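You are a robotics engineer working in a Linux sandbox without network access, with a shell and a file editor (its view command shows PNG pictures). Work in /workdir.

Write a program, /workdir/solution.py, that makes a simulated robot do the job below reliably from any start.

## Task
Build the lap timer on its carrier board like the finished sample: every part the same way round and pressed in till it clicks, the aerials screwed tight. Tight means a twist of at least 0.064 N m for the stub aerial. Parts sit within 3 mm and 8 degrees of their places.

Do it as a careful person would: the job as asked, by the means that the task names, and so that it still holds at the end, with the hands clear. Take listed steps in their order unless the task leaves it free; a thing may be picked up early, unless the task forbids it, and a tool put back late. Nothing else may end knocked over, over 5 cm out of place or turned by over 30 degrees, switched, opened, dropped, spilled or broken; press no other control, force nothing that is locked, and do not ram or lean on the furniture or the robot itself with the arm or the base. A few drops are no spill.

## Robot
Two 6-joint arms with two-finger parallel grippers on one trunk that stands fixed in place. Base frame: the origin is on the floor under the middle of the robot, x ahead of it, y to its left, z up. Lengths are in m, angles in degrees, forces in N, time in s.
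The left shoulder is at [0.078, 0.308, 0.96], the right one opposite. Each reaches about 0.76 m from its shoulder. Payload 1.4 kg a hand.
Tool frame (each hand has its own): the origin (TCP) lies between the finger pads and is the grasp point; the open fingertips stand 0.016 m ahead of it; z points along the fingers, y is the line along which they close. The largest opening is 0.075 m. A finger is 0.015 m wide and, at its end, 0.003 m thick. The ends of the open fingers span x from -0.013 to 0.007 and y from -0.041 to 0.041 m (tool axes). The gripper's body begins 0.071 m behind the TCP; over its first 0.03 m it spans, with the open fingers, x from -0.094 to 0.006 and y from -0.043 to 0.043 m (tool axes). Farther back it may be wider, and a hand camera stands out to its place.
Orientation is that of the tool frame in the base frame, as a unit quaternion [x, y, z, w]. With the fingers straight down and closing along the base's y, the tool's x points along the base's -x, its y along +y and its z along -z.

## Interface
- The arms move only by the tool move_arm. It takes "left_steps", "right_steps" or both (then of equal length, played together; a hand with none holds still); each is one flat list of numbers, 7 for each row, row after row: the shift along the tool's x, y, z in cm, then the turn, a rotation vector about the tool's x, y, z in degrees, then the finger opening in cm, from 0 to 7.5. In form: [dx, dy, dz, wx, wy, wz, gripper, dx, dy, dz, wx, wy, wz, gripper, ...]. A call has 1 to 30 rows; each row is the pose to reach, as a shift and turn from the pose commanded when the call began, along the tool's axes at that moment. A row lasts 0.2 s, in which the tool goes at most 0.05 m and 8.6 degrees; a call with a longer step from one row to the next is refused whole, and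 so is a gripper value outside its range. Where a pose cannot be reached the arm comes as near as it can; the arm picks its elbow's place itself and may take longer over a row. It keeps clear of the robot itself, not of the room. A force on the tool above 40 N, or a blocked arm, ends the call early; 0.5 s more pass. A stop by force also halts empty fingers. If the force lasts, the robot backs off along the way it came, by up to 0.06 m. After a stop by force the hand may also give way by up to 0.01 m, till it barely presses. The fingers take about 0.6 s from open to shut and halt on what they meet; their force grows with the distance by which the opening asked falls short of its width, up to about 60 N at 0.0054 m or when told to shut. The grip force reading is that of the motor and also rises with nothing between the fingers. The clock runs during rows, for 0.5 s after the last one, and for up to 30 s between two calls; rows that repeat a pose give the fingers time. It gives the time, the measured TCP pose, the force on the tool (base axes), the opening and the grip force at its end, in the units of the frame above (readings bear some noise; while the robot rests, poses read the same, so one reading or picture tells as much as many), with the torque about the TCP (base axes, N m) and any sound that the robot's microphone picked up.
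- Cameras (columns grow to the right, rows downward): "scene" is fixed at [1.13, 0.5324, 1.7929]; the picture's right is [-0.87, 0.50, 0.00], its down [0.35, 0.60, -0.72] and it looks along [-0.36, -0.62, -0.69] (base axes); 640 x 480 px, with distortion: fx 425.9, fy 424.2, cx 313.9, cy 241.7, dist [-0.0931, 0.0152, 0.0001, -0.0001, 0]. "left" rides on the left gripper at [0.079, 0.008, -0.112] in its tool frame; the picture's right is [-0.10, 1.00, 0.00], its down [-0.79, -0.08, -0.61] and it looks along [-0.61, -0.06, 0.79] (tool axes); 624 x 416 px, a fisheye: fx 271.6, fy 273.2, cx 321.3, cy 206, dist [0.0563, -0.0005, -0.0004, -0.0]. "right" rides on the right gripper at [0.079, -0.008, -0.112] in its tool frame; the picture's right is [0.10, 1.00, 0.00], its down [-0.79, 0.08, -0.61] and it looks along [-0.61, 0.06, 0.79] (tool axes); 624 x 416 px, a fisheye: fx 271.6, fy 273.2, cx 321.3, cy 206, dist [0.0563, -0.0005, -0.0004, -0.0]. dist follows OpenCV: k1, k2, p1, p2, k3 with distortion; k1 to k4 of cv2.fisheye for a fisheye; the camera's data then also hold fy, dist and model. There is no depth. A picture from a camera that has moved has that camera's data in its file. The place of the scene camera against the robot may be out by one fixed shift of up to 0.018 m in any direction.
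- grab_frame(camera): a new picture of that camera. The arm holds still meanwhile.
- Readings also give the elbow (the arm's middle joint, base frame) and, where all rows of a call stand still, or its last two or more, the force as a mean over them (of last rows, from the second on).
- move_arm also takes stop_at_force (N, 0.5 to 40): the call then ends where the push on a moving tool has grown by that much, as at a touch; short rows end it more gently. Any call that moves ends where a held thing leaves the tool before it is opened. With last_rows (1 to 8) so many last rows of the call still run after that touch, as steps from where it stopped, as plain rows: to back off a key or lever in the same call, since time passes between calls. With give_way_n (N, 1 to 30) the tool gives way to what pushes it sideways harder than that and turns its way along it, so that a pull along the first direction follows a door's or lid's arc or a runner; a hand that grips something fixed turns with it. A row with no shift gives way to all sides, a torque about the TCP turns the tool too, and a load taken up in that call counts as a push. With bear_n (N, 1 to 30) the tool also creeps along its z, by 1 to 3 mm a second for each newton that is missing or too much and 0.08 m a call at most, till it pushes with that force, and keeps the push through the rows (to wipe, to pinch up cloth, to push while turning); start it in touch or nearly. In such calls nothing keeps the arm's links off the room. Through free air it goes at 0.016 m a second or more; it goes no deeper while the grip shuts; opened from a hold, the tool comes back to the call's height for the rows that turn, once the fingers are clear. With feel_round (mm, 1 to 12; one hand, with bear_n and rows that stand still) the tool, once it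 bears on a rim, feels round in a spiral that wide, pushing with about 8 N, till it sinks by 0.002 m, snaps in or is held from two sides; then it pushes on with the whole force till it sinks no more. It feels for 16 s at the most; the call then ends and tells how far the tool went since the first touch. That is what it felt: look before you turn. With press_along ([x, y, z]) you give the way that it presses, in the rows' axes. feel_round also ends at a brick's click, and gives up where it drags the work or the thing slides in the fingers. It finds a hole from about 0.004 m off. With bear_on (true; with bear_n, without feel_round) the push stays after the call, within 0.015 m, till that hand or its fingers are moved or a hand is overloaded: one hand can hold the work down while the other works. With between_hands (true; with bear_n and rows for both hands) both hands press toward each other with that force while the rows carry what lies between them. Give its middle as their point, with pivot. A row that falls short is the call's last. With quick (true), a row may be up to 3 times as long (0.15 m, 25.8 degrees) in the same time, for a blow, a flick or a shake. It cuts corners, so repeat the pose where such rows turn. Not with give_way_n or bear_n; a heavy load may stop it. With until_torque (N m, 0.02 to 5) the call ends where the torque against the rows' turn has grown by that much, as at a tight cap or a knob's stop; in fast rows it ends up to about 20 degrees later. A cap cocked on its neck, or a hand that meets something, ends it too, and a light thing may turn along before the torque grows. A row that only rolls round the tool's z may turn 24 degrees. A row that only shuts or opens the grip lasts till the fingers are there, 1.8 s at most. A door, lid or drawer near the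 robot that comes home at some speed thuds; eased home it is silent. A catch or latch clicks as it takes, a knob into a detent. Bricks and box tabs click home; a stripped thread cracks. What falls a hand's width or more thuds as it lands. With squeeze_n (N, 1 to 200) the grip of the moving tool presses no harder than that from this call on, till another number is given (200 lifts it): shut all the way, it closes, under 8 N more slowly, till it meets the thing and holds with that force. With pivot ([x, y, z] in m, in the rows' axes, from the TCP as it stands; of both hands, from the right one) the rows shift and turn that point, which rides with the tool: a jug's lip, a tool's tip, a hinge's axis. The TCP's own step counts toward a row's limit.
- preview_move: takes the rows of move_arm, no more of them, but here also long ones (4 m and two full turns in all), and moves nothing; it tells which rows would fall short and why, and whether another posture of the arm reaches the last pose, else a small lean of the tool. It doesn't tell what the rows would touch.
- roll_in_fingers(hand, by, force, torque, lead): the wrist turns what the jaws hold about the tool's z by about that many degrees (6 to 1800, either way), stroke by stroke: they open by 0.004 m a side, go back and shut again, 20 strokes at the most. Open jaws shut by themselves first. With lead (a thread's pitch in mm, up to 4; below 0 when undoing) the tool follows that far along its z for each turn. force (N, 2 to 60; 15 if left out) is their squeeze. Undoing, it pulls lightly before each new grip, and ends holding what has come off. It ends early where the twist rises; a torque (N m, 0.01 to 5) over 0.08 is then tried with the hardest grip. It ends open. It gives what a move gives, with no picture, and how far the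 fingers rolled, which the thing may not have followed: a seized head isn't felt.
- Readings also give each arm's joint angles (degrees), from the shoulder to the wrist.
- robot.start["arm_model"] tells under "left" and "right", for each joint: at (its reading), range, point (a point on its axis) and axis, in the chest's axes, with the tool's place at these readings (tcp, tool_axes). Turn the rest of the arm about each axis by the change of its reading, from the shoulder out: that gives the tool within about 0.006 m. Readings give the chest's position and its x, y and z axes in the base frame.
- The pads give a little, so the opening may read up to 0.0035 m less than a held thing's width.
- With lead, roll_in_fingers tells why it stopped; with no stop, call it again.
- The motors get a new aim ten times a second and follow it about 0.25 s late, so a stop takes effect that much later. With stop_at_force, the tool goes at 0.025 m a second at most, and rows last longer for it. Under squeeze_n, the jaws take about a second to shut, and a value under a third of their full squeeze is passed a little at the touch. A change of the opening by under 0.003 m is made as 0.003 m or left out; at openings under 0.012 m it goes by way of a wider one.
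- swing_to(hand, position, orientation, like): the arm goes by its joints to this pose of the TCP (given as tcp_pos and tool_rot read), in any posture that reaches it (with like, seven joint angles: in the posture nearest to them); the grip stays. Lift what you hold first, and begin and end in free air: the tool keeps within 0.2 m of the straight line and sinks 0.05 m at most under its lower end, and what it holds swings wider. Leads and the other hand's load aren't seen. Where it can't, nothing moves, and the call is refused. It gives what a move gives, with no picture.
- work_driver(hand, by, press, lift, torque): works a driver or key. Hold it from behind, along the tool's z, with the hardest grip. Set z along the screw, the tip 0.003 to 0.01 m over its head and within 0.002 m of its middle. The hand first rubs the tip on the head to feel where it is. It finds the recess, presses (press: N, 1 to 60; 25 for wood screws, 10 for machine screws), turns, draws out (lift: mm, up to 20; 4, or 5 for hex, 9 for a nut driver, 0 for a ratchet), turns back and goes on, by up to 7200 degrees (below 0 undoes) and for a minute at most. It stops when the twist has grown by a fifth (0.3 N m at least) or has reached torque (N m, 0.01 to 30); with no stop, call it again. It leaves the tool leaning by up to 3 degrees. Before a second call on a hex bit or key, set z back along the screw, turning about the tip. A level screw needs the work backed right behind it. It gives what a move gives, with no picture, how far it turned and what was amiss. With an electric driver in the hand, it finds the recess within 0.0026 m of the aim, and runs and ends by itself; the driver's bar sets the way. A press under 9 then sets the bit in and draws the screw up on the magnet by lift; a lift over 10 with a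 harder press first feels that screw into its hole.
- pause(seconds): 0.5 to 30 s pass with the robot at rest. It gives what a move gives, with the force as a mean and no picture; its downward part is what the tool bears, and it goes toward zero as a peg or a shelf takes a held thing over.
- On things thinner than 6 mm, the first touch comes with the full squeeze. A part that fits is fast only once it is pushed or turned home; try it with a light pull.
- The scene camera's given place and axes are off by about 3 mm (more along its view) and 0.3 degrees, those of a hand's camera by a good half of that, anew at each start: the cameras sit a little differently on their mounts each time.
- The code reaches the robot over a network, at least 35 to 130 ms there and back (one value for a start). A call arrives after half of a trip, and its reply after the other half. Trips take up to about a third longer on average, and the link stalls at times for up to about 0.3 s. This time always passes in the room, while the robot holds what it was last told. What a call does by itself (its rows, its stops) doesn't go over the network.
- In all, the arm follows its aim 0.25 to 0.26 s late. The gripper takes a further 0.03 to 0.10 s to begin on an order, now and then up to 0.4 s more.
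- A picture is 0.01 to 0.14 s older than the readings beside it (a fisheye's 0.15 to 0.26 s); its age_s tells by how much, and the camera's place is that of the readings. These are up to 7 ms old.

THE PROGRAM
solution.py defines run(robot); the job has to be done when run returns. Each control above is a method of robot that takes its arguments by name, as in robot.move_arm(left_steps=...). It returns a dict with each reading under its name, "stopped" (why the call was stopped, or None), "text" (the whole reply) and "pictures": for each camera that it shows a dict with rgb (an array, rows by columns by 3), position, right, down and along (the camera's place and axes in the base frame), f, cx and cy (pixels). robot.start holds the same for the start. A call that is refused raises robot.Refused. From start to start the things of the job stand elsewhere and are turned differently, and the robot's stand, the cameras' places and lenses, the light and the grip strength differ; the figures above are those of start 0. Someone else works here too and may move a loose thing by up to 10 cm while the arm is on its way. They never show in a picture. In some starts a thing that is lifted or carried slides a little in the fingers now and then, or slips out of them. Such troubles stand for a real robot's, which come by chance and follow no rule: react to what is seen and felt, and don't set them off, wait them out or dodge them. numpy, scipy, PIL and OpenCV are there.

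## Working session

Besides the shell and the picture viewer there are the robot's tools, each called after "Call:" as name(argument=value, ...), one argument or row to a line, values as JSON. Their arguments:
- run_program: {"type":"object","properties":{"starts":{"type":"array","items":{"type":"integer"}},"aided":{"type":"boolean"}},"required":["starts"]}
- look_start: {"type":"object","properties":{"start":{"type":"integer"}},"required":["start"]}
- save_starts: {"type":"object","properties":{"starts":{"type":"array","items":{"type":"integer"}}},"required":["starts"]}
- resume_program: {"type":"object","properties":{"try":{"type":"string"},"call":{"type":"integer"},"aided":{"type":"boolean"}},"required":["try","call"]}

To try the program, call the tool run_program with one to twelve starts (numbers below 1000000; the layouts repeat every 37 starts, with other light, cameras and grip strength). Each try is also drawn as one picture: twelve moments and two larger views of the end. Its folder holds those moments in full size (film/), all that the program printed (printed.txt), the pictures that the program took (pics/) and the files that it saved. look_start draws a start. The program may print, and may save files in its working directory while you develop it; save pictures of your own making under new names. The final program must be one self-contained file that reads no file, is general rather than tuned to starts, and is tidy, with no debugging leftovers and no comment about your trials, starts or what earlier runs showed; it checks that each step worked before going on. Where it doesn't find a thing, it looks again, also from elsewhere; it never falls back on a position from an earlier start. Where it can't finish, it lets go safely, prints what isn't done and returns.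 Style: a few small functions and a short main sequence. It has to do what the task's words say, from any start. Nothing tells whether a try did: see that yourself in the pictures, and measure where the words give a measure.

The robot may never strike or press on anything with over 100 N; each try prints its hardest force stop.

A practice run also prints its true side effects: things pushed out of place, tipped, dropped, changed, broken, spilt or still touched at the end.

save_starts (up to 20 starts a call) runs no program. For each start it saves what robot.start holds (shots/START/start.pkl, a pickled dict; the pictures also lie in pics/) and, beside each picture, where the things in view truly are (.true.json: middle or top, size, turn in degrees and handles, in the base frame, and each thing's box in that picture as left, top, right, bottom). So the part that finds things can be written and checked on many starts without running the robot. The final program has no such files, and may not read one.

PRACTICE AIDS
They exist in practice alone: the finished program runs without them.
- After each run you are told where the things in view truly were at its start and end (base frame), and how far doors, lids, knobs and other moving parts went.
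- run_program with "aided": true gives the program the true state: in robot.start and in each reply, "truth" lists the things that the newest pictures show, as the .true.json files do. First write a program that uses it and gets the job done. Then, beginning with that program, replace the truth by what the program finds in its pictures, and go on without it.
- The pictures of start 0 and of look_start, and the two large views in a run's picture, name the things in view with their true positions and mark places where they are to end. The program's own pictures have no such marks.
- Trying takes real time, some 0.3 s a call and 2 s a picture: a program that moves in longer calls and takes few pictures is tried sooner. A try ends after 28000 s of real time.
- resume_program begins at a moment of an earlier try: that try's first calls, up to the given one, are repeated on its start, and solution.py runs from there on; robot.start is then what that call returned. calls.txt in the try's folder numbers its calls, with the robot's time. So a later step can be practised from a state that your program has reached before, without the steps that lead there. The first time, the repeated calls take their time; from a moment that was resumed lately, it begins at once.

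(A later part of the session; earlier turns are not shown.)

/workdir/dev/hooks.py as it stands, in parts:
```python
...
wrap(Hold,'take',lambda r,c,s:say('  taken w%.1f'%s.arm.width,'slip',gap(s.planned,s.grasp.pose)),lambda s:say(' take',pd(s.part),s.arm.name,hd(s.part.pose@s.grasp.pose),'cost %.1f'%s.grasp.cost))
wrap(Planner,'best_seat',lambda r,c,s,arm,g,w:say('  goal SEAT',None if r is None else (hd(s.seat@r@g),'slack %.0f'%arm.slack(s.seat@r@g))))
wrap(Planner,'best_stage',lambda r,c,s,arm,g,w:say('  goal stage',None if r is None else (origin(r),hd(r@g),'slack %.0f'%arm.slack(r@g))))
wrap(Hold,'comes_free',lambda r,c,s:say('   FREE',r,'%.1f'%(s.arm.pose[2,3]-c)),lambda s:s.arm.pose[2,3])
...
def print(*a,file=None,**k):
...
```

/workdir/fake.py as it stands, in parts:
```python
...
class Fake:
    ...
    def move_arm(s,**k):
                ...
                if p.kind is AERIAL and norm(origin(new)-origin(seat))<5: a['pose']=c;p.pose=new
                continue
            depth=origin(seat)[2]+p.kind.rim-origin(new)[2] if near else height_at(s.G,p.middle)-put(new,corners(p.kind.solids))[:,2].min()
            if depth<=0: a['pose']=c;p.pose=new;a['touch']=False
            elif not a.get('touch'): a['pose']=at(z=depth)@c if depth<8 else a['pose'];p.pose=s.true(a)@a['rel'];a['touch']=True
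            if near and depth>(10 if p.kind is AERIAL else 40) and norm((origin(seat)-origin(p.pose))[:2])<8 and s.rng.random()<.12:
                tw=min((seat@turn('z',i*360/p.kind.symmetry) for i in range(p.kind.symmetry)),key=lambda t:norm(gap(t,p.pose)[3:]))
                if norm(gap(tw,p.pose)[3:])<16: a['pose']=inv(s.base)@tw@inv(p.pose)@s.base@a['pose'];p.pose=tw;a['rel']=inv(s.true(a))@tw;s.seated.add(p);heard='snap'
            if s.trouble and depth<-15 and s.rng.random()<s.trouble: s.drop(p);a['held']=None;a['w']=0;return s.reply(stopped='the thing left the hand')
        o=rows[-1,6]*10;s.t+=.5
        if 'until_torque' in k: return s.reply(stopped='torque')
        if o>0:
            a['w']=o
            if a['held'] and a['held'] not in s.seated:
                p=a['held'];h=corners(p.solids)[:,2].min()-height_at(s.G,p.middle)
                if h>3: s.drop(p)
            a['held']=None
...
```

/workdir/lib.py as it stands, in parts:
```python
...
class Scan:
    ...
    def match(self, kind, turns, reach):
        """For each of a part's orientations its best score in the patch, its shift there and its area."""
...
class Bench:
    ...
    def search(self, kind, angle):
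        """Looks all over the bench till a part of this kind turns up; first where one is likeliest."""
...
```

```bash
cd /workdir; ls runs | grep 028; cat > sm.py <<'EOF'
"""sm.py RUN [start]: one line per seat"""
import sys,re,glob
for f in sorted(glob.glob(f'runs/{int(sys.argv[1]):03d}_start{sys.argv[2] if len(sys.argv)>2 else "*"}/trace.txt'),key=lambda f:int(f.split('start')[1].split('/')[0])):
    print('==',f.split('/')[1],end='');out=[];t0=None
    for l in open(f):
        m=re.match(r'\[(\d+) (\d+) (\d+)/(\d+)\] +(.*)',l)
        if not m: continue
        n,t,w,c,r=m.groups()
        if r.startswith('INSTALL'): out.append([f'{n}@{t} '+r[8:].split('[')[0].split()[-1 if 'module' not in r and 'cap' not in r else 0][:5]])
        elif r.startswith('END'): out.append([f'END {n} calls {t}s wall {w} cpu {c}'])
        elif not out: continue
        elif r.startswith('take '): out[-1].append('T'+re.search(r' p(-?\d+)',r).group(1))
        elif r.startswith('goal stage'): out[-1].append('>st')
        elif r.startswith('goal SEAT'): out[-1].append('>'+(re.search(r"p(-?\d+)",r).group(1) if 'None' not in r else 'None'))
        elif r.startswith('HOOKED'): out[-1].append('h')
        elif r.startswith('PUSH'): w=r.split();out[-1].append(('!' if w[1]=='21' else '!!') if w[2]=='True' else '' if w[1]=='21' else 'x')
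        elif r.startswith('SCREWED'): out[-1].append('S' if 'True' in r[:14] else 'S?')
        elif r.startswith('FREE False'): out[-1].append('(held)')
        elif r.startswith('TROUBLE'): out[-1].append(f'[{n} '+re.sub(r'^TROUBLE (the )?(stub aerial|video receiver|power module|\w+) ','',r).strip()[:22]+']')
        elif r.startswith(('SEARCH','BLOCKER','CARRIER','REFUSED')): out[-1].append(r[:4])
        elif r.startswith('<'):
            if 'left the' in r or 'thud' in r or 'limit' in r or 'reach' in r or 'crack' in r: out[-1].append(f'<{n} '+' '.join(k for k in('left the','thud','limit','reach','crack') if k in r)+'>')
    print('\n  '+'\n  '.join(' '.join(x for x in o if x) for o in out if len(o)>1 or 'END' in o[0]))
EOF
python sm.py 28
```

```text
028_start114
028_start153
028_start191
028_start231
028_start269
028_start310
028_start349
028_start37
028_start38
028_start393
028_start434
028_start76
== 028_start37
  40@60 fuse T-5 >st T-35 >55 h !
  83@165 buzze T35 >35 h !
  108@213 aeria T15 >st T-40 >50 h S
  224@457 aeria T15 >st T-40 >50 h S
  355@714 aeria T20 >st T-40 >50 h h S
  479@962 aeria T-1 >st T-40 >50 h h S
  904@1503 recei CARR T35 (held) [917 does not come up] T35 (held) [929 does not come up] T45 [942 does not hold the vide] [947 is not where it was] T-0 >st T30 >30 h !
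  989@1725 recei T-15 >st T30 >30 <1020 limit> >st [1029 arm was stopped on its] T30 >30 h !
  1054@1935 recei T4 [1064 did not get down to th] T8 [1073 did not get down to th] T3 [1083 did not get down to th] T21 >st T25 >25 <1113 reach> h !
  1128@2111 recei T58 >st T20 >20 h !
  1172@2210 power T15 >15 h !
  1198@2283 displ T20 >20 h x >st [1237 has shifted in the fin] T-14 >-15 h x h x (held) x (held) x (held)
  END 1288 calls 2497s wall 5863 cpu 355
== 028_start38
  40@80 fuse T5 >st T-35 >55 <71 left the> [75 does not hold the fuse] T10 >st T-30 >st T-20 >-20 h !
  136@319 buzze T25 >25 h x h x h !!
  191@448 aeria T0 >st T-40 >50 h S
  300@682 aeria T0 >st T-40 CARR >50 h S
  410@914 aeria T0 CARR >st T-40 >50 h S
  520@1140 aeria T-5 >st T-40 >50 h S
  630@1364 recei T30 >30 h !
  655@1414 recei T30 >30 h !
  681@1468 recei T15 >15 h x h !
  720@1556 recei T15 >st T20 >20 h !
  763@1650 power T5 >5 h !
  789@1700 displ T10 >st T10 >10 h !
== 028_start76
  40@60 fuse T15 >st T-35 >55 h !
  84@155 buzze [88 is not where it was] T19 >20 h x >st [124 cannot go in as it is ] T20 >21 h x >st [160 cannot go in as it is ] T20 >19 h x h x h x h x >st [235 did not go into its so] T20 >20 h x h x h x >st [299 cannot go in as it is ] T-0 >0 >st [321 cannot go in as it is ] T15 >15 h x h x h !!
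  375@850 aeria T14 >st T-30 >60 h S
  486@1074 aeria T14 >st T-30 >60 h S
  597@1299 aeria T9 >st T-35 >55 h S
  706@1510 aeria T-0 >st T-30 >60 h S
  822@1755 recei T-0 >0 h !
  847@1809 recei T-0 >st T10 >10 h !
  889@1973 recei T10 >st T20 >20 h !
  931@2064 recei T-5 >st T20 >20 h !
  973@2151 power T-15 >st T5 >5 h !
  1015@2261 displ T0 >0 h !
  1040@2320 proce T-1 >0 h !
  1065@2373 logge T-0 >0 h x h x h x h x >st [1140 did not go into its so]
  END 1141 calls 2556s wall 6196 cpu 395
== 028_start114
  40@63 fuse T50 <48 limit> >st T-0 >0 h !
  84@158 buzze T35 >35 h x h !
  125@243 aeria T-35 >55 h h [168 does not hold the stub] BLOC T15 >st T-40 >50 h S
  317@638 aeria T-5 >st T-40 >50 h S
  428@874 aeria T3 >st T-40 >50 h h S
  550@1111 aeria T0 >st T-40 >50 h S
  660@1328 recei T26 >25 h x h !
  700@1408 recei T45 (held) [713 does not come up] T-0 >st T10 >10 h !
  756@1527 recei T30 >30 h !
  782@1580 recei T0 >st T5 >5 h !
  826@1670 power T7 >st T15 >15 h !!
  872@1768 displ T15 >15 h x h x h x h x >st [947 did not go into its so] T10 >10 h x h !!
  988@2104 proce T30 >30 h x (held) !
  1018@2179 logge SEAR T35 (held) [1032 does not come up] T35 (held) [1044 does not come up] T31 (held) [1056 does not come up] T30 (held) [1068 does not come up] T30 [1076 does not lie as it did] T45 (held) [1088 does not come up] [1092 is not where it was] T31 [1100 does not lie as it did] T31 [1108 does not lie as it did]
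  END 1109 calls 2404s wall 5820 cpu 385
== 028_start153
  40@64 fuse T-20 >st T-0 >0 h !!
  85@171 buzze T20 >20 h x >st [121 cannot go in as it is ] T24 >None >st T19 >None >st T20 >20 h !
  180@367 aeria T-35 >55 h h h h S
  312@626 aeria T0 >st T-40 >50 h S
  422@854 aeria T14 >st T-40 >50 h h S
  544@1102 aeria T30 >st T-40 >50 h h S
  666@1343 recei T45 >45 h !
  692@1399 recei T21 >st T10 >10 h !
  735@1486 recei T16 >st T21 >20 h !
  779@1578 recei T-0 >st T5 >5 h !
  823@1671 power T9 >10 h !
  848@1723 displ T34 >35 h !
  874@1846 proce T40 >40 h !
  900@1903 logge T19 >st T0 >0 h x >st [955 cannot go in as it is ] T0 >0 h x (held) x (held) x (held) x (held)
  995@2136 cell T0 >0 h !
  1015@2184 cell T5 >5 h !
  1036@2229 knob T-0 >0 >st [1058 knob has shifted in th] T0 [1066 knob does not lie as i] T0 >st [1085 knob has shifted in th] [1089 knob is not where it w] T-0 >None >st T-0 >1 h x >st >st [1142 knob cannot go in as i]
  END 1143 calls 2453s wall 5953 cpu 333
== 028_start191
  40@60 fuse T50 [49 does not lie as it did] T-0 >st T50 [76 did not get down to th] T-25 >st T0 >0 h !
  120@259 buzze T30 >30 h x h x h x h x >st [195 did not go into its so] T25 >25 h !
  220@497 aeria T-35 >55 h S
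  313@688 aeria T-0 >st T-40 >50 h h S
  435@931 aeria T-5 >st T-40 >50 h S
  544@1151 aeria T0 >st T-40 >50 h h h [617 does not hold the stub] T15 >st T-40 >50 h h S
  754@1552 recei T20 >20 h !
  779@1603 recei T10 >10 h !
  804@1659 recei T25 >25 h !
  830@1713 recei T20 >st T10 >10 h !
  873@1846 power T15 >15 h !
  898@1924 displ T25 >25 h !
  924@1979 proce T30 >30 h x h !
  963@2069 logge SEAR T5 >st T-0 >0 h x h x h x h x >st [1059 did not go into its so] T-0 >0 h !
  1084@2368 cell T-1 >0 h !
  END 1105 calls 2412s wall 5997 cpu 350
== 028_start231
  40@57 fuse T10 >st T-35 >55 h !
  83@140 buzze T20 >None >st T20 >20 h x >st [138 cannot go in as it is ] T20 >None >st T20 >None >st T20 >20 h x h x (held) x h x >st [237 did not go into its so] T20 >20 h x >st [273 cannot go in as it is ] T20 >None >st T20 >None >st T20 >None >st T19 >None >st T20 >None >st T20 >None >st
  375@693 aeria T-1 >st T-35 >55 h S
  485@917 aeria T25 >st T-35 >55 >st [529 has shifted in the fin] T-35 >55 h S
  661@1239 aeria T20 >st T-35 >55 h S
  772@1454 aeria T-3 >st T-30 [799 did not get down to th] T-30 [808 did not get down to th] T51 [817 did not get down to th] T-30 [826 did not get down to th] T50 [835 did not get down to th] T0 >st T-35 [863 did not get down to th] T-35 [872 did not get down to th] T50 [881 did not get down to th] T-35 [890 did not get down to th] T50 [899 did not get down to th]
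  899@1722 recei T5 >5 CARR h !
  924@1786 recei T21 >20 h x h !
  964@1874 recei T20 >20 h !
  990@2002 recei T-1 >st T20 >20 h !
  1033@2092 power T10 >10 h !
  1059@2146 displ T10 >10 h !
  1084@2198 proce T-0 >0 h !
  1110@2266 logge T4 >5 h x (held) x h x (held) x (held)
  1160@2393 cell T-0 >0 h !
  END 1181 calls 2443s wall 5876 cpu 335
== 028_start269
  40@60 fuse T5 >st T-40 >50 h !
  85@169 buzze T45 >45 h !
  111@241 aeria T20 >st T-0 >st T-35 >55 h h h [206 does not hold the stub] BLOC T-24 >st T-30 >60 h S
  402@768 aeria T-5 >st T-35 >55 h h S
  610@1104 aeria T10 >st T-10 >st T-35 >55 h S
  759@1392 aeria T30 [769 did not get down to th] [773 is not where it was] T-0 [780 arm was stopped on its] [784 is not where it was] T30 [793 did not get down to th] [797 is not where it was] T-0 [805 does not lie as it did] [809 is not where it was] SEAR T22 [819 does not lie as it did] [823 is not where it was] T-3 [834 does not hold the stub] [838 is not where it was]
  838@1546 recei T39 >40 h !
  864@1603 recei T50 >50 h !
  889@1655 recei T35 >35 h !
  914@1704 recei [916 cannot be gripped as i] [920 is not where it was] SEAR
== 028_start310
  40@69 fuse T15 >st T-35 >55 h !
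  85@188 buzze T55 >None >st T55 >None >st T55 >None >st T55 >None >st T55 >None >st T55 >None >st T55 >None >st T55 >None >st T55 >55 h x CARR >st [260 cannot go in as it is ] [262 cannot be gripped as i] [264 cannot be gripped as i] [266 cannot be gripped as i]
  266@522 aeria T-30 [276 did not get down to th] CARR T-30 [285 did not get down to th] T19 >st T-30 >60 h h [442 does not hold the stub] BLOC CARR CARR [448 is not where it was] T45 >st T-30 >60 h h h h >st [537 did not go onto its st] T-29 >60 h <666 left the> >st [673 does not hold the stub] [677 is not where it was] BLOC T9 >st T-0 >st T20 >st
  731@1461 aeria T25 >st T-30 >60
== 028_start349
  40@74 fuse [43 cannot be gripped as i] T45 [52 does not lie as it did] T45 [62 does not lie as it did] T45 [72 does not lie as it did] [76 is not where it was] SEAR [126 loose fuse was found]
  126@511 buzze T45 >None >st T45 >45 h x (held) x h x h x >st [213 did not go into its so] T50 >50 h x h !
  253@804 aeria T-35 >55 h [319 does not hold the stub] BLOC CARR [325 is not where it was] T50 >st T50 >50 h h h h (held) >st [415 did not go onto its st] T50 >50 h [446 does not hold the stub] BLOC CARR [450 cannot be gripped as i] T-2 >st T-30 >60 h (held) >st [504 does not hold the stub] [508 is not where it was] T35 >st T-30 >60 h (held) h (held) h (held) h >st [597 did not go onto its st] T-30 >60 h (held) h (held) h (held) h >st [668 did not go onto its st]
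  668@1779 aeria CARR T50 >51 h <693 reach> [699 does not hold the stub] CARR T50 CARR [707 does not lie as it did] T50 (held) [720 does not come up] T50 (held) [733 does not come up] T-25 [743 did not get down to th] [747 is not where it was] T48 (held) [761 does not come up] T-8 >st T0 >st T0 >st T0 >st T0 >st
  849@2373 aeria T40 (held) [862 does not come up]
  END 863 calls 2414s wall 5779 cpu 952
== 028_start393
  40@78 fuse T15 >st T50 >st T45 >45 h x h x h x >st [145 cannot go in as it is ] T45 >45 h x (held) x (held) x (held) x (held)
  189@466 buzze T45 >45 CARR h !
  215@524 aeria T-30 >60 h [246 does not hold the stub] BLOC [251 cannot be gripped as i] T25 >st T-40 >50 h S
  398@901 aeria BLOC T36 CARR >st T-40 >50 h S
  597@1255 aeria T29 >st T-30 >60 CARR h h S
  737@1530 aeria [740 cannot be gripped as i] [742 cannot be gripped as i] T16 >st T-40 >50 h S
  876@1820 recei T40 >40 h !
== 028_start434
  40@67 fuse T5 >st T-35 >55 h !
  84@184 buzze T29 >None >st T25 >25 h x >st [138 cannot go in as it is ] T24 >None >st T24 >25 h !
  180@363 aeria T30 >st T-40 >50 h S
  292@602 aeria T0 >st T-40 >50 h S
  402@834 aeria T0 >st T-40 >50 h S
  512@1058 aeria T24 >st T35 >st T-40 >50 h CARR (held) (held) (held) [646 does not hold the stub] T14 (held) [658 does not come up] [660 cannot be gripped as i] T14 (held) [672 does not come up] T20 (held) [684 does not come up] T14 (held) [696 does not come up] T10 (held) [709 does not come up] T26 (held) [722 does not come up] T17 [732 does not hold the stub] T9 (held) [745 does not come up]
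  745@1540 recei T15 >15 h x h x h !
  798@1668 recei T10 >10 h !
  823@1724 recei T20 >20 h !
  849@1781 recei T-0 >st <863 left the> T10 >10 h x (held) x (held) x CARR h x >st [925 did not go into its so] T30 [934 did not get down to th] T50 [943 did not get down to th] T-13 [952 did not get down to th] T9 >st T-44 [980 did not get down to th] T53 [989 did not get down to th] T-44 [998 did not get down to th] T53 >st T30 [1024 did not get down to th] T45 >45 h x h x h x h x >st [1100 did not go into its so]
  END 1101 calls 2517s wall 5949 cpu 433
```

```bash
cd /workdir; ls; wc -l src/*.py dev/*.py; ls runs | tail -20
```

```text
__pycache__
ba.py
bmodel.py
boards.json
build.py
cams.pkl
common_dev.py
core.py
dev
dl.py
dv.py
e1.py
ed.py
ev.pkl
ev.py
ev2.pkl
ev2.py
f1.out
f3.out
fake.py
fits.pkl
lib.py
mont.py
old
p.out
pics
pl.py
pm0.py
runs
sh.py
shots
sm.py
sm.sh
solution.py
src
start0
survey.pkl
t1.py
t2.py
t3.py
t4.py
t5.py
tr.sh
trace.txt
v
vis.py
   132 src/a_geometry.py
   151 src/b_models.py
   291 src/c_vision.py
   277 src/d_detect.py
   322 src/e_arm.py
   159 src/f_plan.py
   134 src/g_bench.py
   345 src/h_job.py
   116 dev/hooks.py
     1 dev/short.py
    10 dev/survey.py
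    47 dev/x1.py
    54 dev/x2.py
    62 dev/x3.py
    29 dev/x4.py
    15 dev/x5.py
  2145 total
025_start9
026_start0
026_start10
026_start14
026_start7
027_start2
028_start114
028_start153
028_start191
028_start231
028_start269
028_start310
028_start349
028_start37
028_start38
028_start393
028_start434
028_start76
fake1
fake3
```

```bash
cd /workdir; cat src/a_*.py src/b_*.py
```

```text
"""Builds the lap timer on its carrier board.

Lengths are in mm and angles in degrees. Poses are 4 x 4 matrices in the carrier's frame:
x away from the robot, y to its left, z up from the top of the carrier's circuit board.
"""
from contextlib import suppress
from dataclasses import dataclass
from functools import cache, cached_property

import cv2
import numpy as np
from scipy.ndimage import map_coordinates, maximum_filter1d
from scipy.optimize import least_squares
from scipy.spatial import ConvexHull
from scipy.spatial.transform import Rotation

cv2.setNumThreads(1)
inv, norm, F32 = np.linalg.inv, np.linalg.norm, np.float32
UP = np.array([0, 0, 1.0])


class Trouble(Exception):
    """A step did not work."""


class Missing(Trouble):
    """A part is nowhere to be seen."""


# ---------------------------------------------------------------- poses and convex solids

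def at(x=0.0, y=0.0, z=0.0):
    """A shift. Arrays give a stack of poses."""
    shift = np.stack(np.broadcast_arrays(x, y, z), -1)
    pose = np.tile(np.eye(4), shift.shape[:-1] + (1, 1))
    pose[..., :3, 3] = shift
    return pose


def turn(axis, angle):
    """A turn about 'x', 'y' or 'z'. Arrays give a stack of poses."""
    a, b = {'x': (1, 2), 'y': (2, 0), 'z': (0, 1)}[axis]
    angle = np.radians(angle)
    pose = np.tile(np.eye(4), np.shape(angle) + (1, 1))
    pose[..., a, a] = pose[..., b, b] = np.cos(angle)
    pose[..., b, a] = np.sin(angle)
    pose[..., a, b] = -np.sin(angle)
    return pose


def frame(axes, origin):
    pose = at(*origin)
    pose[:3, :3] = axes
    return pose


def step(change):
    """The pose of a shift and a rotation vector."""
    return frame(Rotation.from_rotvec(change[3:], degrees=True).as_matrix(), change[:3])


def gap(a, b):
    """The shift and rotation vector that lead from pose a to pose b, in the axes of a."""
    d = inv(a) @ b
    return np.concatenate([d[..., :3, 3], Rotation.from_matrix(d[..., :3, :3]).as_rotvec(degrees=True)], -1)


def spread(*deviations, pose=np.eye(4)):
    """The inverse covariance of a body's steps, from the deviations along the axes of a pose on the body."""
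    flow = gap(pose, np.array([step(d) for d in np.eye(6) * 1e-3]) @ pose).T * 1e3 / np.c_[list(deviations)]
    return flow.T @ flow


def put(pose, points):
    return np.asarray(points) @ pose[:3, :3].T + pose[:3, 3]


def origin(pose):
    return pose[..., :3, 3]


def facing(eye, point):
    """The pose at a point whose z runs along the line of sight and whose x is level."""
    along = point - origin(eye)
    across = np.cross(along, [.01, 0, 1])
    axes = np.stack([across, np.cross(along, across), along], 1)
    return frame(axes / norm(axes, axis=0), point)


@dataclass(eq=False)
class Solid:
    """The points p with normals @ p <= offsets; each face has a colour."""
    normals: np.ndarray
    offsets: np.ndarray
    corners: np.ndarray
    colours: np.ndarray


def moved(pose, solids):
    turned = [s.normals @ pose[:3, :3].T for s in solids]
    return [Solid(n, s.offsets + n @ origin(pose), put(pose, s.corners), s.colours) for s, n in zip(solids, turned)]


def prism(outline, low, high, side, top=None, bottom=None):
    edges = np.roll(outline, -1, 0) - outline
    out = edges[:, ::-1] * [1, -1] / norm(edges, axis=1, keepdims=True)
    normals = np.r_[[[0, 0, 1], [0, 0, -1]], np.pad(out, ((0, 0), (0, 1)))]
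    offsets = np.r_[high, -low, (out * outline).sum(1)]
    if np.abs(edges).max() > 30:  # long edges bulge in a fisheye picture
        outline = np.concatenate([outline + edges * share for share in np.arange(0, 1, .1)])
    corners = np.concatenate([np.c_[outline, np.full(len(outline), z)] for z in (low, high)])
    return Solid(normals, offsets, corners, np.array([top or side, bottom or side] + [side] * len(out), F32))


def box(x, y, length, width, *rest, **colours):
    return prism(np.array([[1, 1], [-1, 1], [-1, -1], [1, -1]]) * [length / 2, width / 2] + [x, y], *rest, **colours)


def rod(x, y, diameter, *rest, sides=16, **colours):
    angles = (np.arange(sides) + .5) * 2 * np.pi / sides
    return prism(np.c_[np.cos(angles), np.sin(angles)] * diameter / 2 + [x, y], *rest, **colours)


def hull(points, colour):
    planes = np.unique(ConvexHull(points).equations.round(5), axis=0)
    return Solid(planes[:, :3], -planes[:, 3], np.array(points), np.array([colour] * len(planes), F32))


def corners(solids):
    return np.concatenate([s.corners for s in solids])


# ---------------------------------------------------------------- the carrier, the bench, the parts, the hand

BLACK, DARK, GREY, SILVER, WHITE = (28, 28, 30), (38, 36, 38), (120, 120, 120), (180, 180, 182), (195, 195, 196)
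RED, GREEN, GOLD, BOARD = (190, 48, 42), (70, 180, 86), (165, 130, 52), (42, 92, 60)
ORANGE, YELLOW, BRICK, MAROON = (204, 106, 55), (182, 150, 38), (135, 38, 30), (95, 16, 14)
PURPLE, NAVY, BLUE, STEEL = (88, 52, 135), (28, 52, 115), (66, 132, 175), (138, 136, 142)
WOOD, PINK, PLANK, SLATE = (183, 155, 106), (197, 140, 158), (173, 149, 116), (130, 130, 132)
CARRIER_HEIGHT = 771.6
BENCH = -11.6
ROWS = (-81, -27, 27, 81)


def socket(x, y, length, width, low=0.0):
    walls = [box(x + s * (length - 1.5) / 2, y, 1.5, width, low, low + 6.8, GREY, WHITE) for s in (1, -1)]
    walls += [box(x, y + s * (width - 1.5) / 2, length - 3, 1.5, low, low + 6.8, GREY, WHITE) for s in (1, -1)]
    for wall in walls:
        wall.colours[wall.normals[:, :2] @ (wall.corners.mean(0)[:2] - [x, y]) < -.5] = 74
    return walls + [box(x, y, length - 1.5, width - 1.5, low, low + .3, (45, 45, 45))]


def legend(x, y, length, width, colour=(115, 150, 132)):
    return [box(x, y, length, width, 0, .05, colour)]


def bay(x, y, length, width, spacing, far, near):
    """The two sockets of a module and the print round them."""
    solids = socket(x + spacing, y, 8.05, far + 3.6) + socket(x - spacing, y, 8.05, near + 3.6)
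    for s in (1, -1):
        solids += legend(x + s * (length + 3) / 2, y, .6, width + 3, WHITE)
        solids += legend(x, y + s * (width + 3) / 2, length + 3, .6, WHITE)
    return solids + legend(x, y, 4.5, min(width - 3, 29))


def carrier():
    solids = [box(0, 0, 140.6, 219.6, -2, 0, BOARD), box(0, 0, 146.3, 225.6, BENCH, -2, (68, 70, 84))]
    for y in ROWS:
        solids += bay(30, y, 28, 24, 10, 18, 11)
        solids += [rod(58, y, 11, 0, 5.9, GOLD, sides=6), rod(58, y, 5.5, 0, 10.8, GOLD, sides=10)]
    solids += bay(-32, 4, 48, 22, 19, 16, 10) + bay(-10, -44, 26, 40, 9, 26, 14) + bay(-10, -93, 24, 20, 8, 15, 9)
    solids += socket(58, 54, 12.6, 14.6) + socket(58, -54, 13.6, 13.6)
    for y, colour in ((-32, RED), (-61, GREEN)):
        solids += [box(-50, y, 11.8, 11.8, 0, 4.8, colour), rod(-50, y, 3.9, 0, 8.5, DARK, sides=8)]
    solids += [box(-50, -93, 12.8, 12.8, 0, 6.7, (100, 98, 108)), rod(-50, -93, 6, 0, 16, GREY, sides=10)]
    for x in (-14, -50):
        solids += [box(x, 68, 19, 72, 0, 1.8, DARK), box(x, 33.6, 19, 3.2, 0, 13.8, DARK, RED),
                   box(x, 102.4, 19, 3.2, 0, 13.8, DARK),
                   box(x, 53.2, 2.3, 9.6, 0, 1.9, RED), box(x, 53.2, 9.6, 2.3, 0, 1.9, RED)]
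        solids += [box(x + a, 68 + b, 2.7, 7.6, 0, 10.8, DARK) for a in (10.9, -10.9) for b in (23.7, -23.7)]
    solids += [rod(x, y, 6, 0, 1.5, GREY, sides=8) for x in (66, -66) for y in (105.5, -105.5)]
    for words in ((45, 54, 4, 15), (45, -54, 3.5, 19), (-62, -32, 5, 18), (-62, -61, 4.5, 19), (-64, -91, 5, 19),
                  (-66, 67, 4.5, 52)):
        solids += legend(*words)
    return solids


def module(length, width, spacing, far, near, colour, strip):
    """A module's two headers, its board and its white strip, which marks the +x end."""
    x, along, across = strip
    return [box(spacing, 0, 4.5, far, 0, 6.4, BLACK), box(-spacing, 0, 4.5, near, 0, 6.4, BLACK),
            box(0, 0, length, width, 6.4, 8, colour), box(x, 0, along, across, 6.4, 8.2, WHITE)]


@dataclass(eq=False)
class Kind:
    """A sort of part. Its origin is the middle of its underside; a cell's is its minus end."""
    name: str
    solids: list
    seats: list       # its poses on the finished board
    size: tuple
    symmetry: int     # how many turns about z look and fit alike
    holds: tuple      # heights at which it may be gripped
    floor: float      # how low the fingertips may reach on it when it goes in
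    rim: float        # how far over its seat it rests when it misses
    lean: tuple       # how far it is tipped along x and y to hook an edge into its socket; below 0 if it has the hole
    round: bool = True

    @cached_property
    def bulk(self):
        """Points all through it, about its middle."""
        points = (np.indices((11, 11, 11)).reshape(3, -1).T - 5) / 11 * self.size
        inside = [((points + [0, 0, self.size[2] / 2]) @ s.normals.T <= s.offsets).all(1) for s in self.solids]
        return points[np.any(inside, 0)]


LOGGER_SOCKETS = socket(8, 0, 8.05, 17.7, 8.1) + socket(-8, 0, 8.05, 11.7, 8.1)
FINS = [box(-3, y * 3.53, 17.2, 1.15, 8, 16, MAROON, BRICK) for y in range(-2, 3)]
RECEIVER = Kind('video receiver', module(28, 24, 10, 18, 11, BLACK, (11.66, 3.3, 20))
                + [box(-2.05, 0, 21.3, 22.1, 8, 15, SILVER), box(4.4, 0, 5, 17, 8, 15.1, ORANGE)],
                [at(30, y) for y in ROWS], (28, 24, 15), 1, (7.2,), .8, 6.8, (8, 4), False)
PROCESSOR = Kind('processor', module(48, 22, 19, 16, 10, BOARD, (19, 4.15, 16.4)) + LOGGER_SOCKETS
                 + [box(-20.1, 0, 6.8, 8.3, 8, 10.8, STEEL), box(.4, 0, 8.7, 8.7, 8, 9, BLACK)],
                 [at(-32, 4)], (48, 22, 14.9), 1, (7.2,), .8, 6.8, (7, 4), False)
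LOGGER = Kind('logger', module(24, 22, 8, 15, 9, PURPLE, (9.3, 3.3, 18.7))
              + [box(-2.16, 0, 16.5, 20.8, 8, 13, STEEL), box(-2, 0, 11, 13.1, 8, 13.1, PURPLE)],
              [at(-32, 4, 8.1)], (24, 22, 13), 1, (7.2,), .8, 6.8, (8, 4), False)
DISPLAY = Kind('display', module(26, 40, 9, 26, 14, NAVY, (10.6, 3.1, 28.5)) + [box(-2.3, 0, 20, 38.9, 8, 14, BLACK)],
               [at(-10, -44)], (26, 40, 14), 1, (7.2,), .8, 6.8, (8, 4), False)
POWER = Kind('power module', module(24, 20, 8, 15, 9, BRICK, (9.1, 3.3, 16.6)) + FINS + [box(-3, 0, 17.2, 14, 8, 10, MAROON)],
             [at(-10, -93)], (24, 20, 16), 1, (7.2,), .8, 6.8, (8, 4), False)
BUZZER = Kind('buzzer', [box(0, 0, 10, 10, 0, 6.8, BLACK), rod(0, 0, 16, 6.8, 17, DARK), rod(0, 0, 3.3, 7, 17.1, GREY)],
              [at(58, -54)], (16, 16, 17), 4, (13.7,), 7.5, 6.8, (6, 6))
FUSE = Kind('fuse', [box(0, 0, 9, 11, 0, 6.8, DARK), box(0, 0, 12, 14, 6.8, 20, YELLOW),
                     box(0, 0, 7.3, 9.6, 19, 20.1, WHITE)],
            [at(58, 54)], (12, 14, 20), 2, (14.5,), 7.5, 6.8, (6, 6), False)
CELL = Kind('cell', [rod(0, 0, 18, 0, 53.9, BLUE), rod(0, 0, 18.1, 53.9, 64.2, RED), rod(0, 0, 7, 60, 65.5, SILVER)],
            [at(x, 100.5, 10.8) @ turn('x', 90) for x in (-14, -50)], (18, 18, 65), 24, (32.5,), -1, 12, (0, 4))
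AERIAL = Kind('stub aerial', [rod(0, 0, 11.4, 0, 8.15, GOLD), rod(0, 0, 5.5, -.1, 5, BLACK),
                              rod(0, 0, 13, 8.15, 47.6, DARK), rod(0, 0, 7.5, 40, 50, DARK)],
              [at(58, y, 5.9) for y in ROWS], (13, 13, 50), 24, (26, 37), 10, 4.9, (-4, -4))
STOP_CAP, START_CAP = (Kind(name, [rod(0, 0, 15, 0, 11, colour), rod(0, 0, 4.4, -.1, 5, BLACK)],
                            [at(-50, y, 4.8)], (15, 15, 11), 24, (7,), -1, 3.7, (-5, -5))
                       for name, colour, y in (('red key cap', RED, -32), ('green key cap', GREEN, -61)))
KNOB = Kind('menu knob', [rod(0, 0, 20, 0, 16, (165, 152, 140), (152, 150, 154)), rod(0, 0, 6.5, -.1, 5, BLACK)],
            [at(-50, -93, 8)], (20, 20, 16), 24, (9,), -1, 8, (-5, -5))
KINDS = (FUSE, BUZZER, AERIAL, RECEIVER, POWER, DISPLAY, PROCESSOR, LOGGER, CELL, KNOB, START_CAP, STOP_CAP)


def kit_tray():
    solids = [box(-38, 234, 203, 168, 0, 10, PLANK)] + [rod(42, y, 5, 0, 16, SILVER) for y in (168, 212, 256, 300)]
    for x in (-16, -68):
        solids += [box(x, 234, 18.5, 64, 0, 12, PLANK)]
        solids += [box(x + a, 234 + b, 2.6, 8, 0, 21, PLANK) for a in (10.7, -10.7) for b in (24, -24)]
    return moved(at(z=BENCH), solids)


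CARRIER = carrier()
TABLE = box(20.5, -176, 400, 1050, -32, BENCH, (90, 60, 45), WOOD)
LEDGE = box(20.5, 449, 400, 200, -50, -32, SLATE)  # the lower table at the bench's left end
MAT = [box(-77.5, -290, 128, 280, BENCH, BENCH + 6, PINK)]
TRAY = kit_tray()
SAMPLE = moved(at(97.4, -300.2, -1.5), CARRIER + [s for k in KINDS for seat in k.seats for s in moved(seat, k.solids)])
SIGN = [rod(168, -143, 72, BENCH, 2, DARK), box(170, -143, 30, 110, BENCH, 130, DARK)]
SCALE, DRONE = box(180, 250, 172, 152, BENCH, 8, DARK), box(200, -520, 190, 170, BENCH, 90, DARK)
BIN = box(60, 450, 394, 146, -32, -2, DARK)
FIXTURES = SAMPLE + SIGN + [SCALE, DRONE, BIN]

# Cross-sections of a finger from tip to root: tool z, front x, back x, thickness.
FINGER = np.array([(16, 5, -6, 3), (-13, 6.6, -30.7, 7), (-38, 7, -55, 17), (-48, 7, -95, 23), (-71, 7, -95, 24)])


def finger_rings(opening, side):
    return np.array([[(x, side * (opening / 2 + y), z) for x, y in ((front, .4), (front, t), (back, t), (back, .5))]
                     for z, front, back, t in FINGER])


def hand_solids(opening):
    rings = [finger_rings(opening, side) for side in (1, -1)]
    pieces = [hull(np.r_[r[i], r[i + 1]], DARK) for i in range(len(FINGER) - 1) for r in rings]
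    return pieces + [box(-44, 0, 100, 86, -101, -69, DARK)]
```

```bash
cd /workdir; cat src/c_*.py
```

```text
# ---------------------------------------------------------------- drawing solids and fitting them to pictures

SIDE_LIGHT = (.72, .66, .6)


def blur(image, sigma):
    return cv2.GaussianBlur(image, (0, 0), sigma)


def grow(image, pixels):
    return cv2.dilate(image, cv2.getStructuringElement(cv2.MORPH_ELLIPSE, (2 * pixels + 1,) * 2))


def tones(rgb):
    """Brightness and two colour differences, all logarithmic."""
    return np.log(np.asarray(rgb, F32) + 15) @ np.array([[.33, .9, .45], [.34, -.9, .45], [.33, 0, -.9]], F32)


def mean4(samples):
    return (samples[:, :, 0] + samples[:, :, 1] + samples[:, :, 2] + samples[:, :, 3]) * F32(.25)


class Lens:
    """A hand's fisheye, with four sample rays through each pixel."""

    def __init__(self, picture):
        self.focal = np.array([picture['f'], picture['fy']])
        self.centre = np.array([picture['cx'], picture['cy']])
        self.dist = picture['dist']
        self.size = np.array(picture['rgb'].shape[1::-1])
        pixels = np.stack(np.meshgrid(*map(np.arange, self.size)), -1)
        samples = pixels[:, :, None] + np.array([[-1, -3], [3, -1], [1, 3], [-3, 1]]) / 8
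        self.rays = np.ascontiguousarray(np.moveaxis(self.ray(samples), -1, 0), F32)
        self.lit = norm((pixels - self.centre) / self.focal, axis=-1) < 1.15

    def bend(self, angle):
        return angle * np.polyval([*self.dist[3::-1], 1], angle ** 2)

    def pixel(self, points):
        off = np.hypot(points[..., 0], points[..., 1]) + 1e-9
        return points[..., :2] * (self.bend(np.arctan2(off, points[..., 2])) / off)[..., None] * self.focal + self.centre

    def ray(self, pixels):
        flat = (pixels - self.centre) / self.focal
        off = norm(flat, axis=-1, keepdims=True) + 1e-12
        angles = np.linspace(0, 1.6, 3000)
        angle = np.interp(off, self.bend(angles), angles)
        return np.concatenate([flat / off * np.sin(angle), np.cos(angle)], -1)

    def window(self, points, pad):
        pixels = self.pixel(points)
        low = np.clip(pixels.min(0) - pad, 0, self.size - 8).astype(int)
        high = np.clip(pixels.max(0) + pad, low + 8, self.size).astype(int)
        return np.s_[low[1]:high[1], low[0]:high[0]]


class Drawing:
    """Bodies, each (solids, pose in the camera's frame), as a lens sees them within a window."""

    def __init__(self, lens, bodies, window):
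        self.rays = lens.rays[(slice(None), *window)]
        self.face = np.zeros(self.rays.shape[1:], np.int32)
        self.nearness = np.zeros(self.rays.shape[1:], F32)
        faces, count = [np.array([[-1, *WOOD, 0, 0, 0]])], 1
        for body, (solids, pose) in enumerate(bodies):
            eye = origin(inv(pose))
            pixels = lens.pixel(put(pose, corners(solids))) - [window[1].start, window[0].start]
            firsts = np.cumsum([0] + [len(s.corners) for s in solids[:-1]])
            lows = np.maximum(np.minimum.reduceat(pixels, firsts) - 1, 0).astype(int)
            highs = np.minimum(np.maximum.reduceat(pixels, firsts) + 2.5, self.face.shape[1::-1]).astype(int)
            for solid, (left, top), (right, bottom) in zip(solids, lows, highs):
                if right > left and bottom > top:
                    self.cast(solid.normals @ pose[:3, :3].T, solid.offsets - solid.normals @ eye,
                              np.s_[top:bottom, left:right], count)
                count += len(solid.offsets)
            colours = np.concatenate([s.colours for s in solids])
            faces.append(np.c_[np.full(len(colours), body), colours, np.concatenate([s.normals for s in solids])])
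        faces = np.concatenate(faces)
        self.body, self.colours, self.normals = faces[:, 0], faces[:, 1:4].astype(F32), faces[:, 4:]

    def cast(self, normals, distances, part, first):
        front = np.flatnonzero(distances < 0)
        if len(front):
            cuts = (normals / distances[:, None]).astype(F32) @ self.rays[(slice(None), *part)].reshape(3, -1)
            entry, nearness = cuts[front].min(0), self.nearness[part]
            hit = (entry > cuts[distances >= 0].max(0)) & (entry > nearness.ravel())
            nearness[hit.reshape(nearness.shape)] = entry[hit]
            self.face[part][hit.reshape(nearness.shape)] = first + front[cuts[front][:, hit].argmin(0)]

    def paint(self, image, usable, sigma, palette):
        """The drawing in the colours that suit the picture: one for each sort of face, shaded on large ones."""
        sorts = np.unique(np.c_[self.body, self.colours, np.round(self.normals * 1.4)], axis=0, return_inverse=True)[1]
        sort = sorts.ravel()[self.face]
        if palette is None:
            palette = np.zeros((sorts.max() + 1, 3), F32)
            palette[sorts.ravel()] = self.colours
            inside, outside = usable & (sort.min(2) > 0), usable & (sort.max(2) == 0)
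            if inside.any():
                palette *= np.clip(image[inside].mean(0) / mean4(palette[sort])[inside].mean(0), .6, 1.8).mean()
            if outside.any():
                palette[0] = np.median(image[outside], 0)
        seen = sort[usable].ravel()
        counts = np.bincount(seen, minlength=len(palette))
        covers = [blur(mean4((sort == k).astype(F32)), sigma) for k in sorted({0, *np.flatnonzero(counts > 12000)})]

        def painted():
            drawn = blur(mean4(palette[sort]), sigma)
            rest = image - drawn
            for cover in covers:
                pure = cover ** 4 * usable
                drawn += (cover / (blur(pure, 5 * sigma) + .01))[..., None] * blur(rest * pure[..., None], 5 * sigma)
            return drawn

        rest = np.clip(image - painted(), -50, 50)[usable]
        sums = np.stack([np.bincount(seen, np.repeat(rest[:, c], 4), len(palette)) for c in range(3)], 1)
        palette = palette + (sums / (counts[:, None] + 20)).astype(F32)
        return painted(), palette


@dataclass
class View:
    """A hand camera's picture with the camera's pose, the jaws' opening and the joints' readings."""
    rgb: np.ndarray
    lens: Lens
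    camera: np.ndarray
    mount: np.ndarray
    opening: float
    joints: np.ndarray
    information: np.ndarray = None  # what the carrier tells of the camera's pose, where it shows

    def __post_init__(self):
        self.hand = hand_solids(self.opening)
        self.clear = self.beside(self.hand)
        self.beyond_tips = self.beside(self.hand[4:])

    def beside(self, solids):
        """The pixels that these pieces of the hand leave free."""
        hidden = np.zeros(self.rgb.shape[:2], np.uint8)
        for solid in solids:
            outline = self.lens.pixel(put(inv(self.mount), solid.corners)).round().astype(np.int32)
            cv2.fillConvexPoly(hidden, cv2.convexHull(outline), 1)
        hidden[int(self.lens.pixel(put(inv(self.mount), [6, 0, -66]))[1]):] = 1
        return (grow(hidden, 3) == 0) & self.lens.lit

    @property
    def tool(self):
        return self.camera @ inv(self.mount)

    def pixel(self, points):
        return self.lens.pixel(put(inv(self.camera), points))

    def shows(self, solids):
        columns, rows = self.pixel(corners(solids)).T
        return map_coordinates(np.uint8(self.clear), [rows, columns], order=0).mean() > .85


def edge_equations(view, bodies, sigma, palette, usable):
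    """Normal equations for the step of the first body that brings its drawn edges onto the picture's."""
    solids, pose = bodies[0]
    window = view.lens.window(put(pose, corners(solids)), 8)
    drawing, usable = Drawing(view.lens, bodies, window), usable[window]
    image = blur(view.rgb[window].astype(F32), np.sqrt(sigma ** 2 - .45))
    drawn, palette = drawing.paint(image, usable, sigma, palette)
    body = drawing.body[drawing.face]
    own, other = (cv2.dilate(np.where(mine, drawing.nearness, 0).max(2), None, iterations=int(sigma + more))
                  for mine, more in ((body == 0, .6), (body > 0, 1.2)))
    slope = np.stack([cv2.Sobel(drawn, -1, a, 1 - a, scale=1 / 8) for a in (1, 0)], -1)
    edge = usable & (own > other * .985) & ((slope ** 2).sum((2, 3)) > 9)
    if edge.sum() < 20:
        return np.zeros((6, 6)), np.zeros(6), palette, 0.0
    points = put(inv(pose), drawing.rays[:, edge].mean(2).T / own[edge][:, None])
    pixels = view.lens.pixel(put(pose, points))
    flow = np.stack([view.lens.pixel(put(pose @ step(d), points)) - pixels for d in np.eye(6) * 1e-3], -1) * 1e3
    rest = image - drawn
    trust = 1 / (1 + blur((rest ** 2).sum(2), 1.5)[edge] / 500)
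    weight = trust / (60 * sigma)
    rows = (slope[edge] @ flow * weight[:, None, None]).reshape(-1, 6)
    return rows.T @ rows, -rows.T @ (rest[edge] * weight[:, None]).ravel(), palette, float((trust ** 2).mean())


def align(view, solids, pose, guess, prior, others=(), sigmas=(2, 2, 1.3, 1.3, .9, .9, .9)):
    """Refines a body's pose. The prior is the guess's inverse covariance, in the body's axes.

    Gives the pose, the information that the picture adds and how well the edges agree (0 to 1).
    """
    eye, palette = inv(view.camera), None
    others = [(view.hand[:4], inv(view.mount))] + [(s, eye @ p) for s, p in others]
    for sigma in sigmas:
        matrix, pull, palette, agreement = edge_equations(view, [(solids, eye @ pose), *others], sigma, palette,
                                                          view.beyond_tips)
        pose = pose @ step(np.linalg.solve(matrix + prior, pull + prior @ gap(pose, guess)))
    return pose, matrix, agreement


def match_patches(view, solids, reach, size):
    """Corrects the camera's pose roughly by seeking patches of the drawn solids. Gives how many agree."""
    lens, pose = view.lens, inv(view.camera)
    window = lens.window(put(pose, corners(solids)), 4)
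    drawing = Drawing(lens, [(solids, pose)], window)
    drawn = blur(mean4(drawing.colours[drawing.face]), 1.2)
    image = cv2.copyMakeBorder(blur(view.rgb.astype(F32), 1), *[reach] * 4, cv2.BORDER_REPLICATE)
    drawn, image = drawn - blur(drawn, 5), (image - blur(image, 5))[window[0].start:, window[1].start:]
    points, pixels = [], []
    for y in range(0, drawn.shape[0] - size + 1, size // 2):
        for x in range(0, drawn.shape[1] - size + 1, size // 2):
            patch, middle = np.s_[y:y + size, x:x + size], (y + size // 2, x + size // 2)
            if drawing.face[middle].min() and view.clear[window][patch].mean() > .85 and drawn[patch].std() > 8:
                field_of_search = image[y:y + size + 2 * reach, x:x + size + 2 * reach]
                _, best, _, place = cv2.minMaxLoc(cv2.matchTemplate(field_of_search, drawn[patch], cv2.TM_CCOEFF_NORMED))
                pixel = np.array([window[1].start + middle[1], window[0].start + middle[0]])
                if best > .45:
                    points.append(put(view.camera, lens.ray(pixel) / drawing.nearness[middle].mean()))
                    pixels.append(pixel + place - reach)
    if len(points) < 5:
        return 0

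    def misses(change):
        return lens.pixel(put(pose @ step(change), points)) - pixels

    change = np.zeros(6)
    for scale in (reach / 4, 1.5):
        change = least_squares(lambda c: np.r_[misses(c).ravel(), c * np.repeat([.07, .3], 3)], change,
                               loss='cauchy', f_scale=scale).x
    view.camera = inv(pose @ step(change))
    return int((norm(misses(change), axis=1) < 2.5).sum())


def register(view, solids, others=(), reaches=(16,), doubt=3.0):
    """Fixes the camera's pose by the carrier in its picture. Gives the fit's information, or None."""
    before = view.camera
    agreeing = min(match_patches(view, solids, reach, 24 + reach // 3) for reach in reaches)
    start, view.camera = before @ inv(view.camera), before
    if agreeing < 10:
        return None
    prior = spread(*[doubt] * 3, *[doubt / 4] * 3, pose=before)
    pose, information, _ = align(view, solids, start, np.eye(4), prior, others, (1.5, 1.1, .9, .9))
    view.camera = inv(pose) @ before
    return information


def likeness(view, solids, pose, scenery, reach=0):
    """How well the drawn body correlates with the picture where it fits best, and the pose that puts it there."""
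    eye = inv(view.camera)
    window = view.lens.window(put(eye @ pose, corners(solids)), 4)
    bodies = [(solids, eye @ pose), (view.hand[:4], inv(view.mount))] + [(s, eye @ p) for s, p in scenery]
    drawing = Drawing(view.lens, bodies, window)
    upward = np.where(drawing.body == 0, drawing.normals @ pose[2, :3], drawing.normals[:, 2]).clip(0, 1)[:, None]
    drawn = tones(blur(mean4((drawing.colours * (SIDE_LIGHT + upward * np.subtract(1, SIDE_LIGHT)))[drawing.face]), 1))
    own = grow(np.uint8((drawing.body[drawing.face] == 0).any(2)), 3).astype(F32) * view.clear[window]
    wider = tuple(slice(part.start, part.stop + 2 * reach) for part in window)
    seen, usable = (cv2.copyMakeBorder(image, *[reach] * 4, cv2.BORDER_CONSTANT)[wider]
                    for image in (tones(blur(view.rgb.astype(F32), .6)), view.clear.astype(F32)))

    def total(image, template):
        return cv2.matchTemplate(usable * image, own * template, cv2.TM_CCORR).astype(float)

    count, products, powers = total(1, 1) + 1e-3, 0, np.zeros((2, 1, 1))
    for a, b in zip(np.moveaxis(seen - seen.mean((0, 1)), -1, 0), np.moveaxis(drawn - drawn.mean((0, 1)), -1, 0)):
        sums = total(a, 1), total(1, b)
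        products = products + total(a, b) - sums[0] * sums[1] / count
        powers = powers + np.array([total(a * a, 1), total(1, b * b)]) - np.square(sums) / count
    scores = products / np.sqrt(np.abs(powers.prod(0)) + 1) * np.minimum(count / (.7 * own.sum() + 1), 1)
    row, column = np.unravel_index(scores.argmax(), scores.shape)
    middle = put(eye @ pose, corners(solids).mean(0))
    shift = view.lens.ray(view.lens.pixel(middle) + [column - reach, row - reach]) * norm(middle) - middle
    return scores.max(), at(*view.camera[:3, :3] @ shift) @ pose


def finger_offset(view, mount):
    """Where the TCP is in the camera's frame, from the edges of the open fingers."""
    grey, eye = blur(view.rgb.astype(F32).mean(2), .7), inv(mount)
    z, across, rows = np.arange(14, -37, -2.), np.arange(-9, 9.01, .1), []
    front, back, thick = (np.interp(-z, -FINGER[:, 0], column) for column in FINGER.T[1:])
    for side in (1, -1):
        outer = np.c_[front, side * (view.opening / 2 + thick), z]
        inner = np.c_[back, np.full(len(z), side * (view.opening / 2 + .5)), z][:11]
        for edge, way in ((put(eye, outer), side), (put(eye, inner), -side)):
            pixels = view.lens.pixel(edge)
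            normal = np.gradient(pixels, axis=0)[:, ::-1] * [1, -1]
            normal *= np.sign(normal[:, :1]) * way / norm(normal, axis=1, keepdims=True)
            lines = pixels[:, None] + normal[:, None] * across[:, None]
            shade = map_coordinates(grey, [lines[..., 1], lines[..., 0]])
            rise = (shade[:, 10:] - shade[:, :-10]) / (shade[:, :-10] + 20)
            rise *= np.minimum.accumulate(shade, 1)[:, :-10] < 70
            flow = [((view.lens.pixel(edge + d) - pixels) * normal).sum(1) * 10 for d in np.eye(3) * .1]
            rows.append(np.stack([across[5:-5][rise.argmax(1)], *flow], 1) * np.clip(rise.max(1) / .4, 0, 1)[:, None])
    rows = np.concatenate(rows)
    fit = least_squares(lambda x: np.r_[rows[:, 1:] @ x - rows[:, 0], x * .15], np.zeros(3), loss='cauchy', f_scale=.4)
    return origin(eye) + fit.x
```

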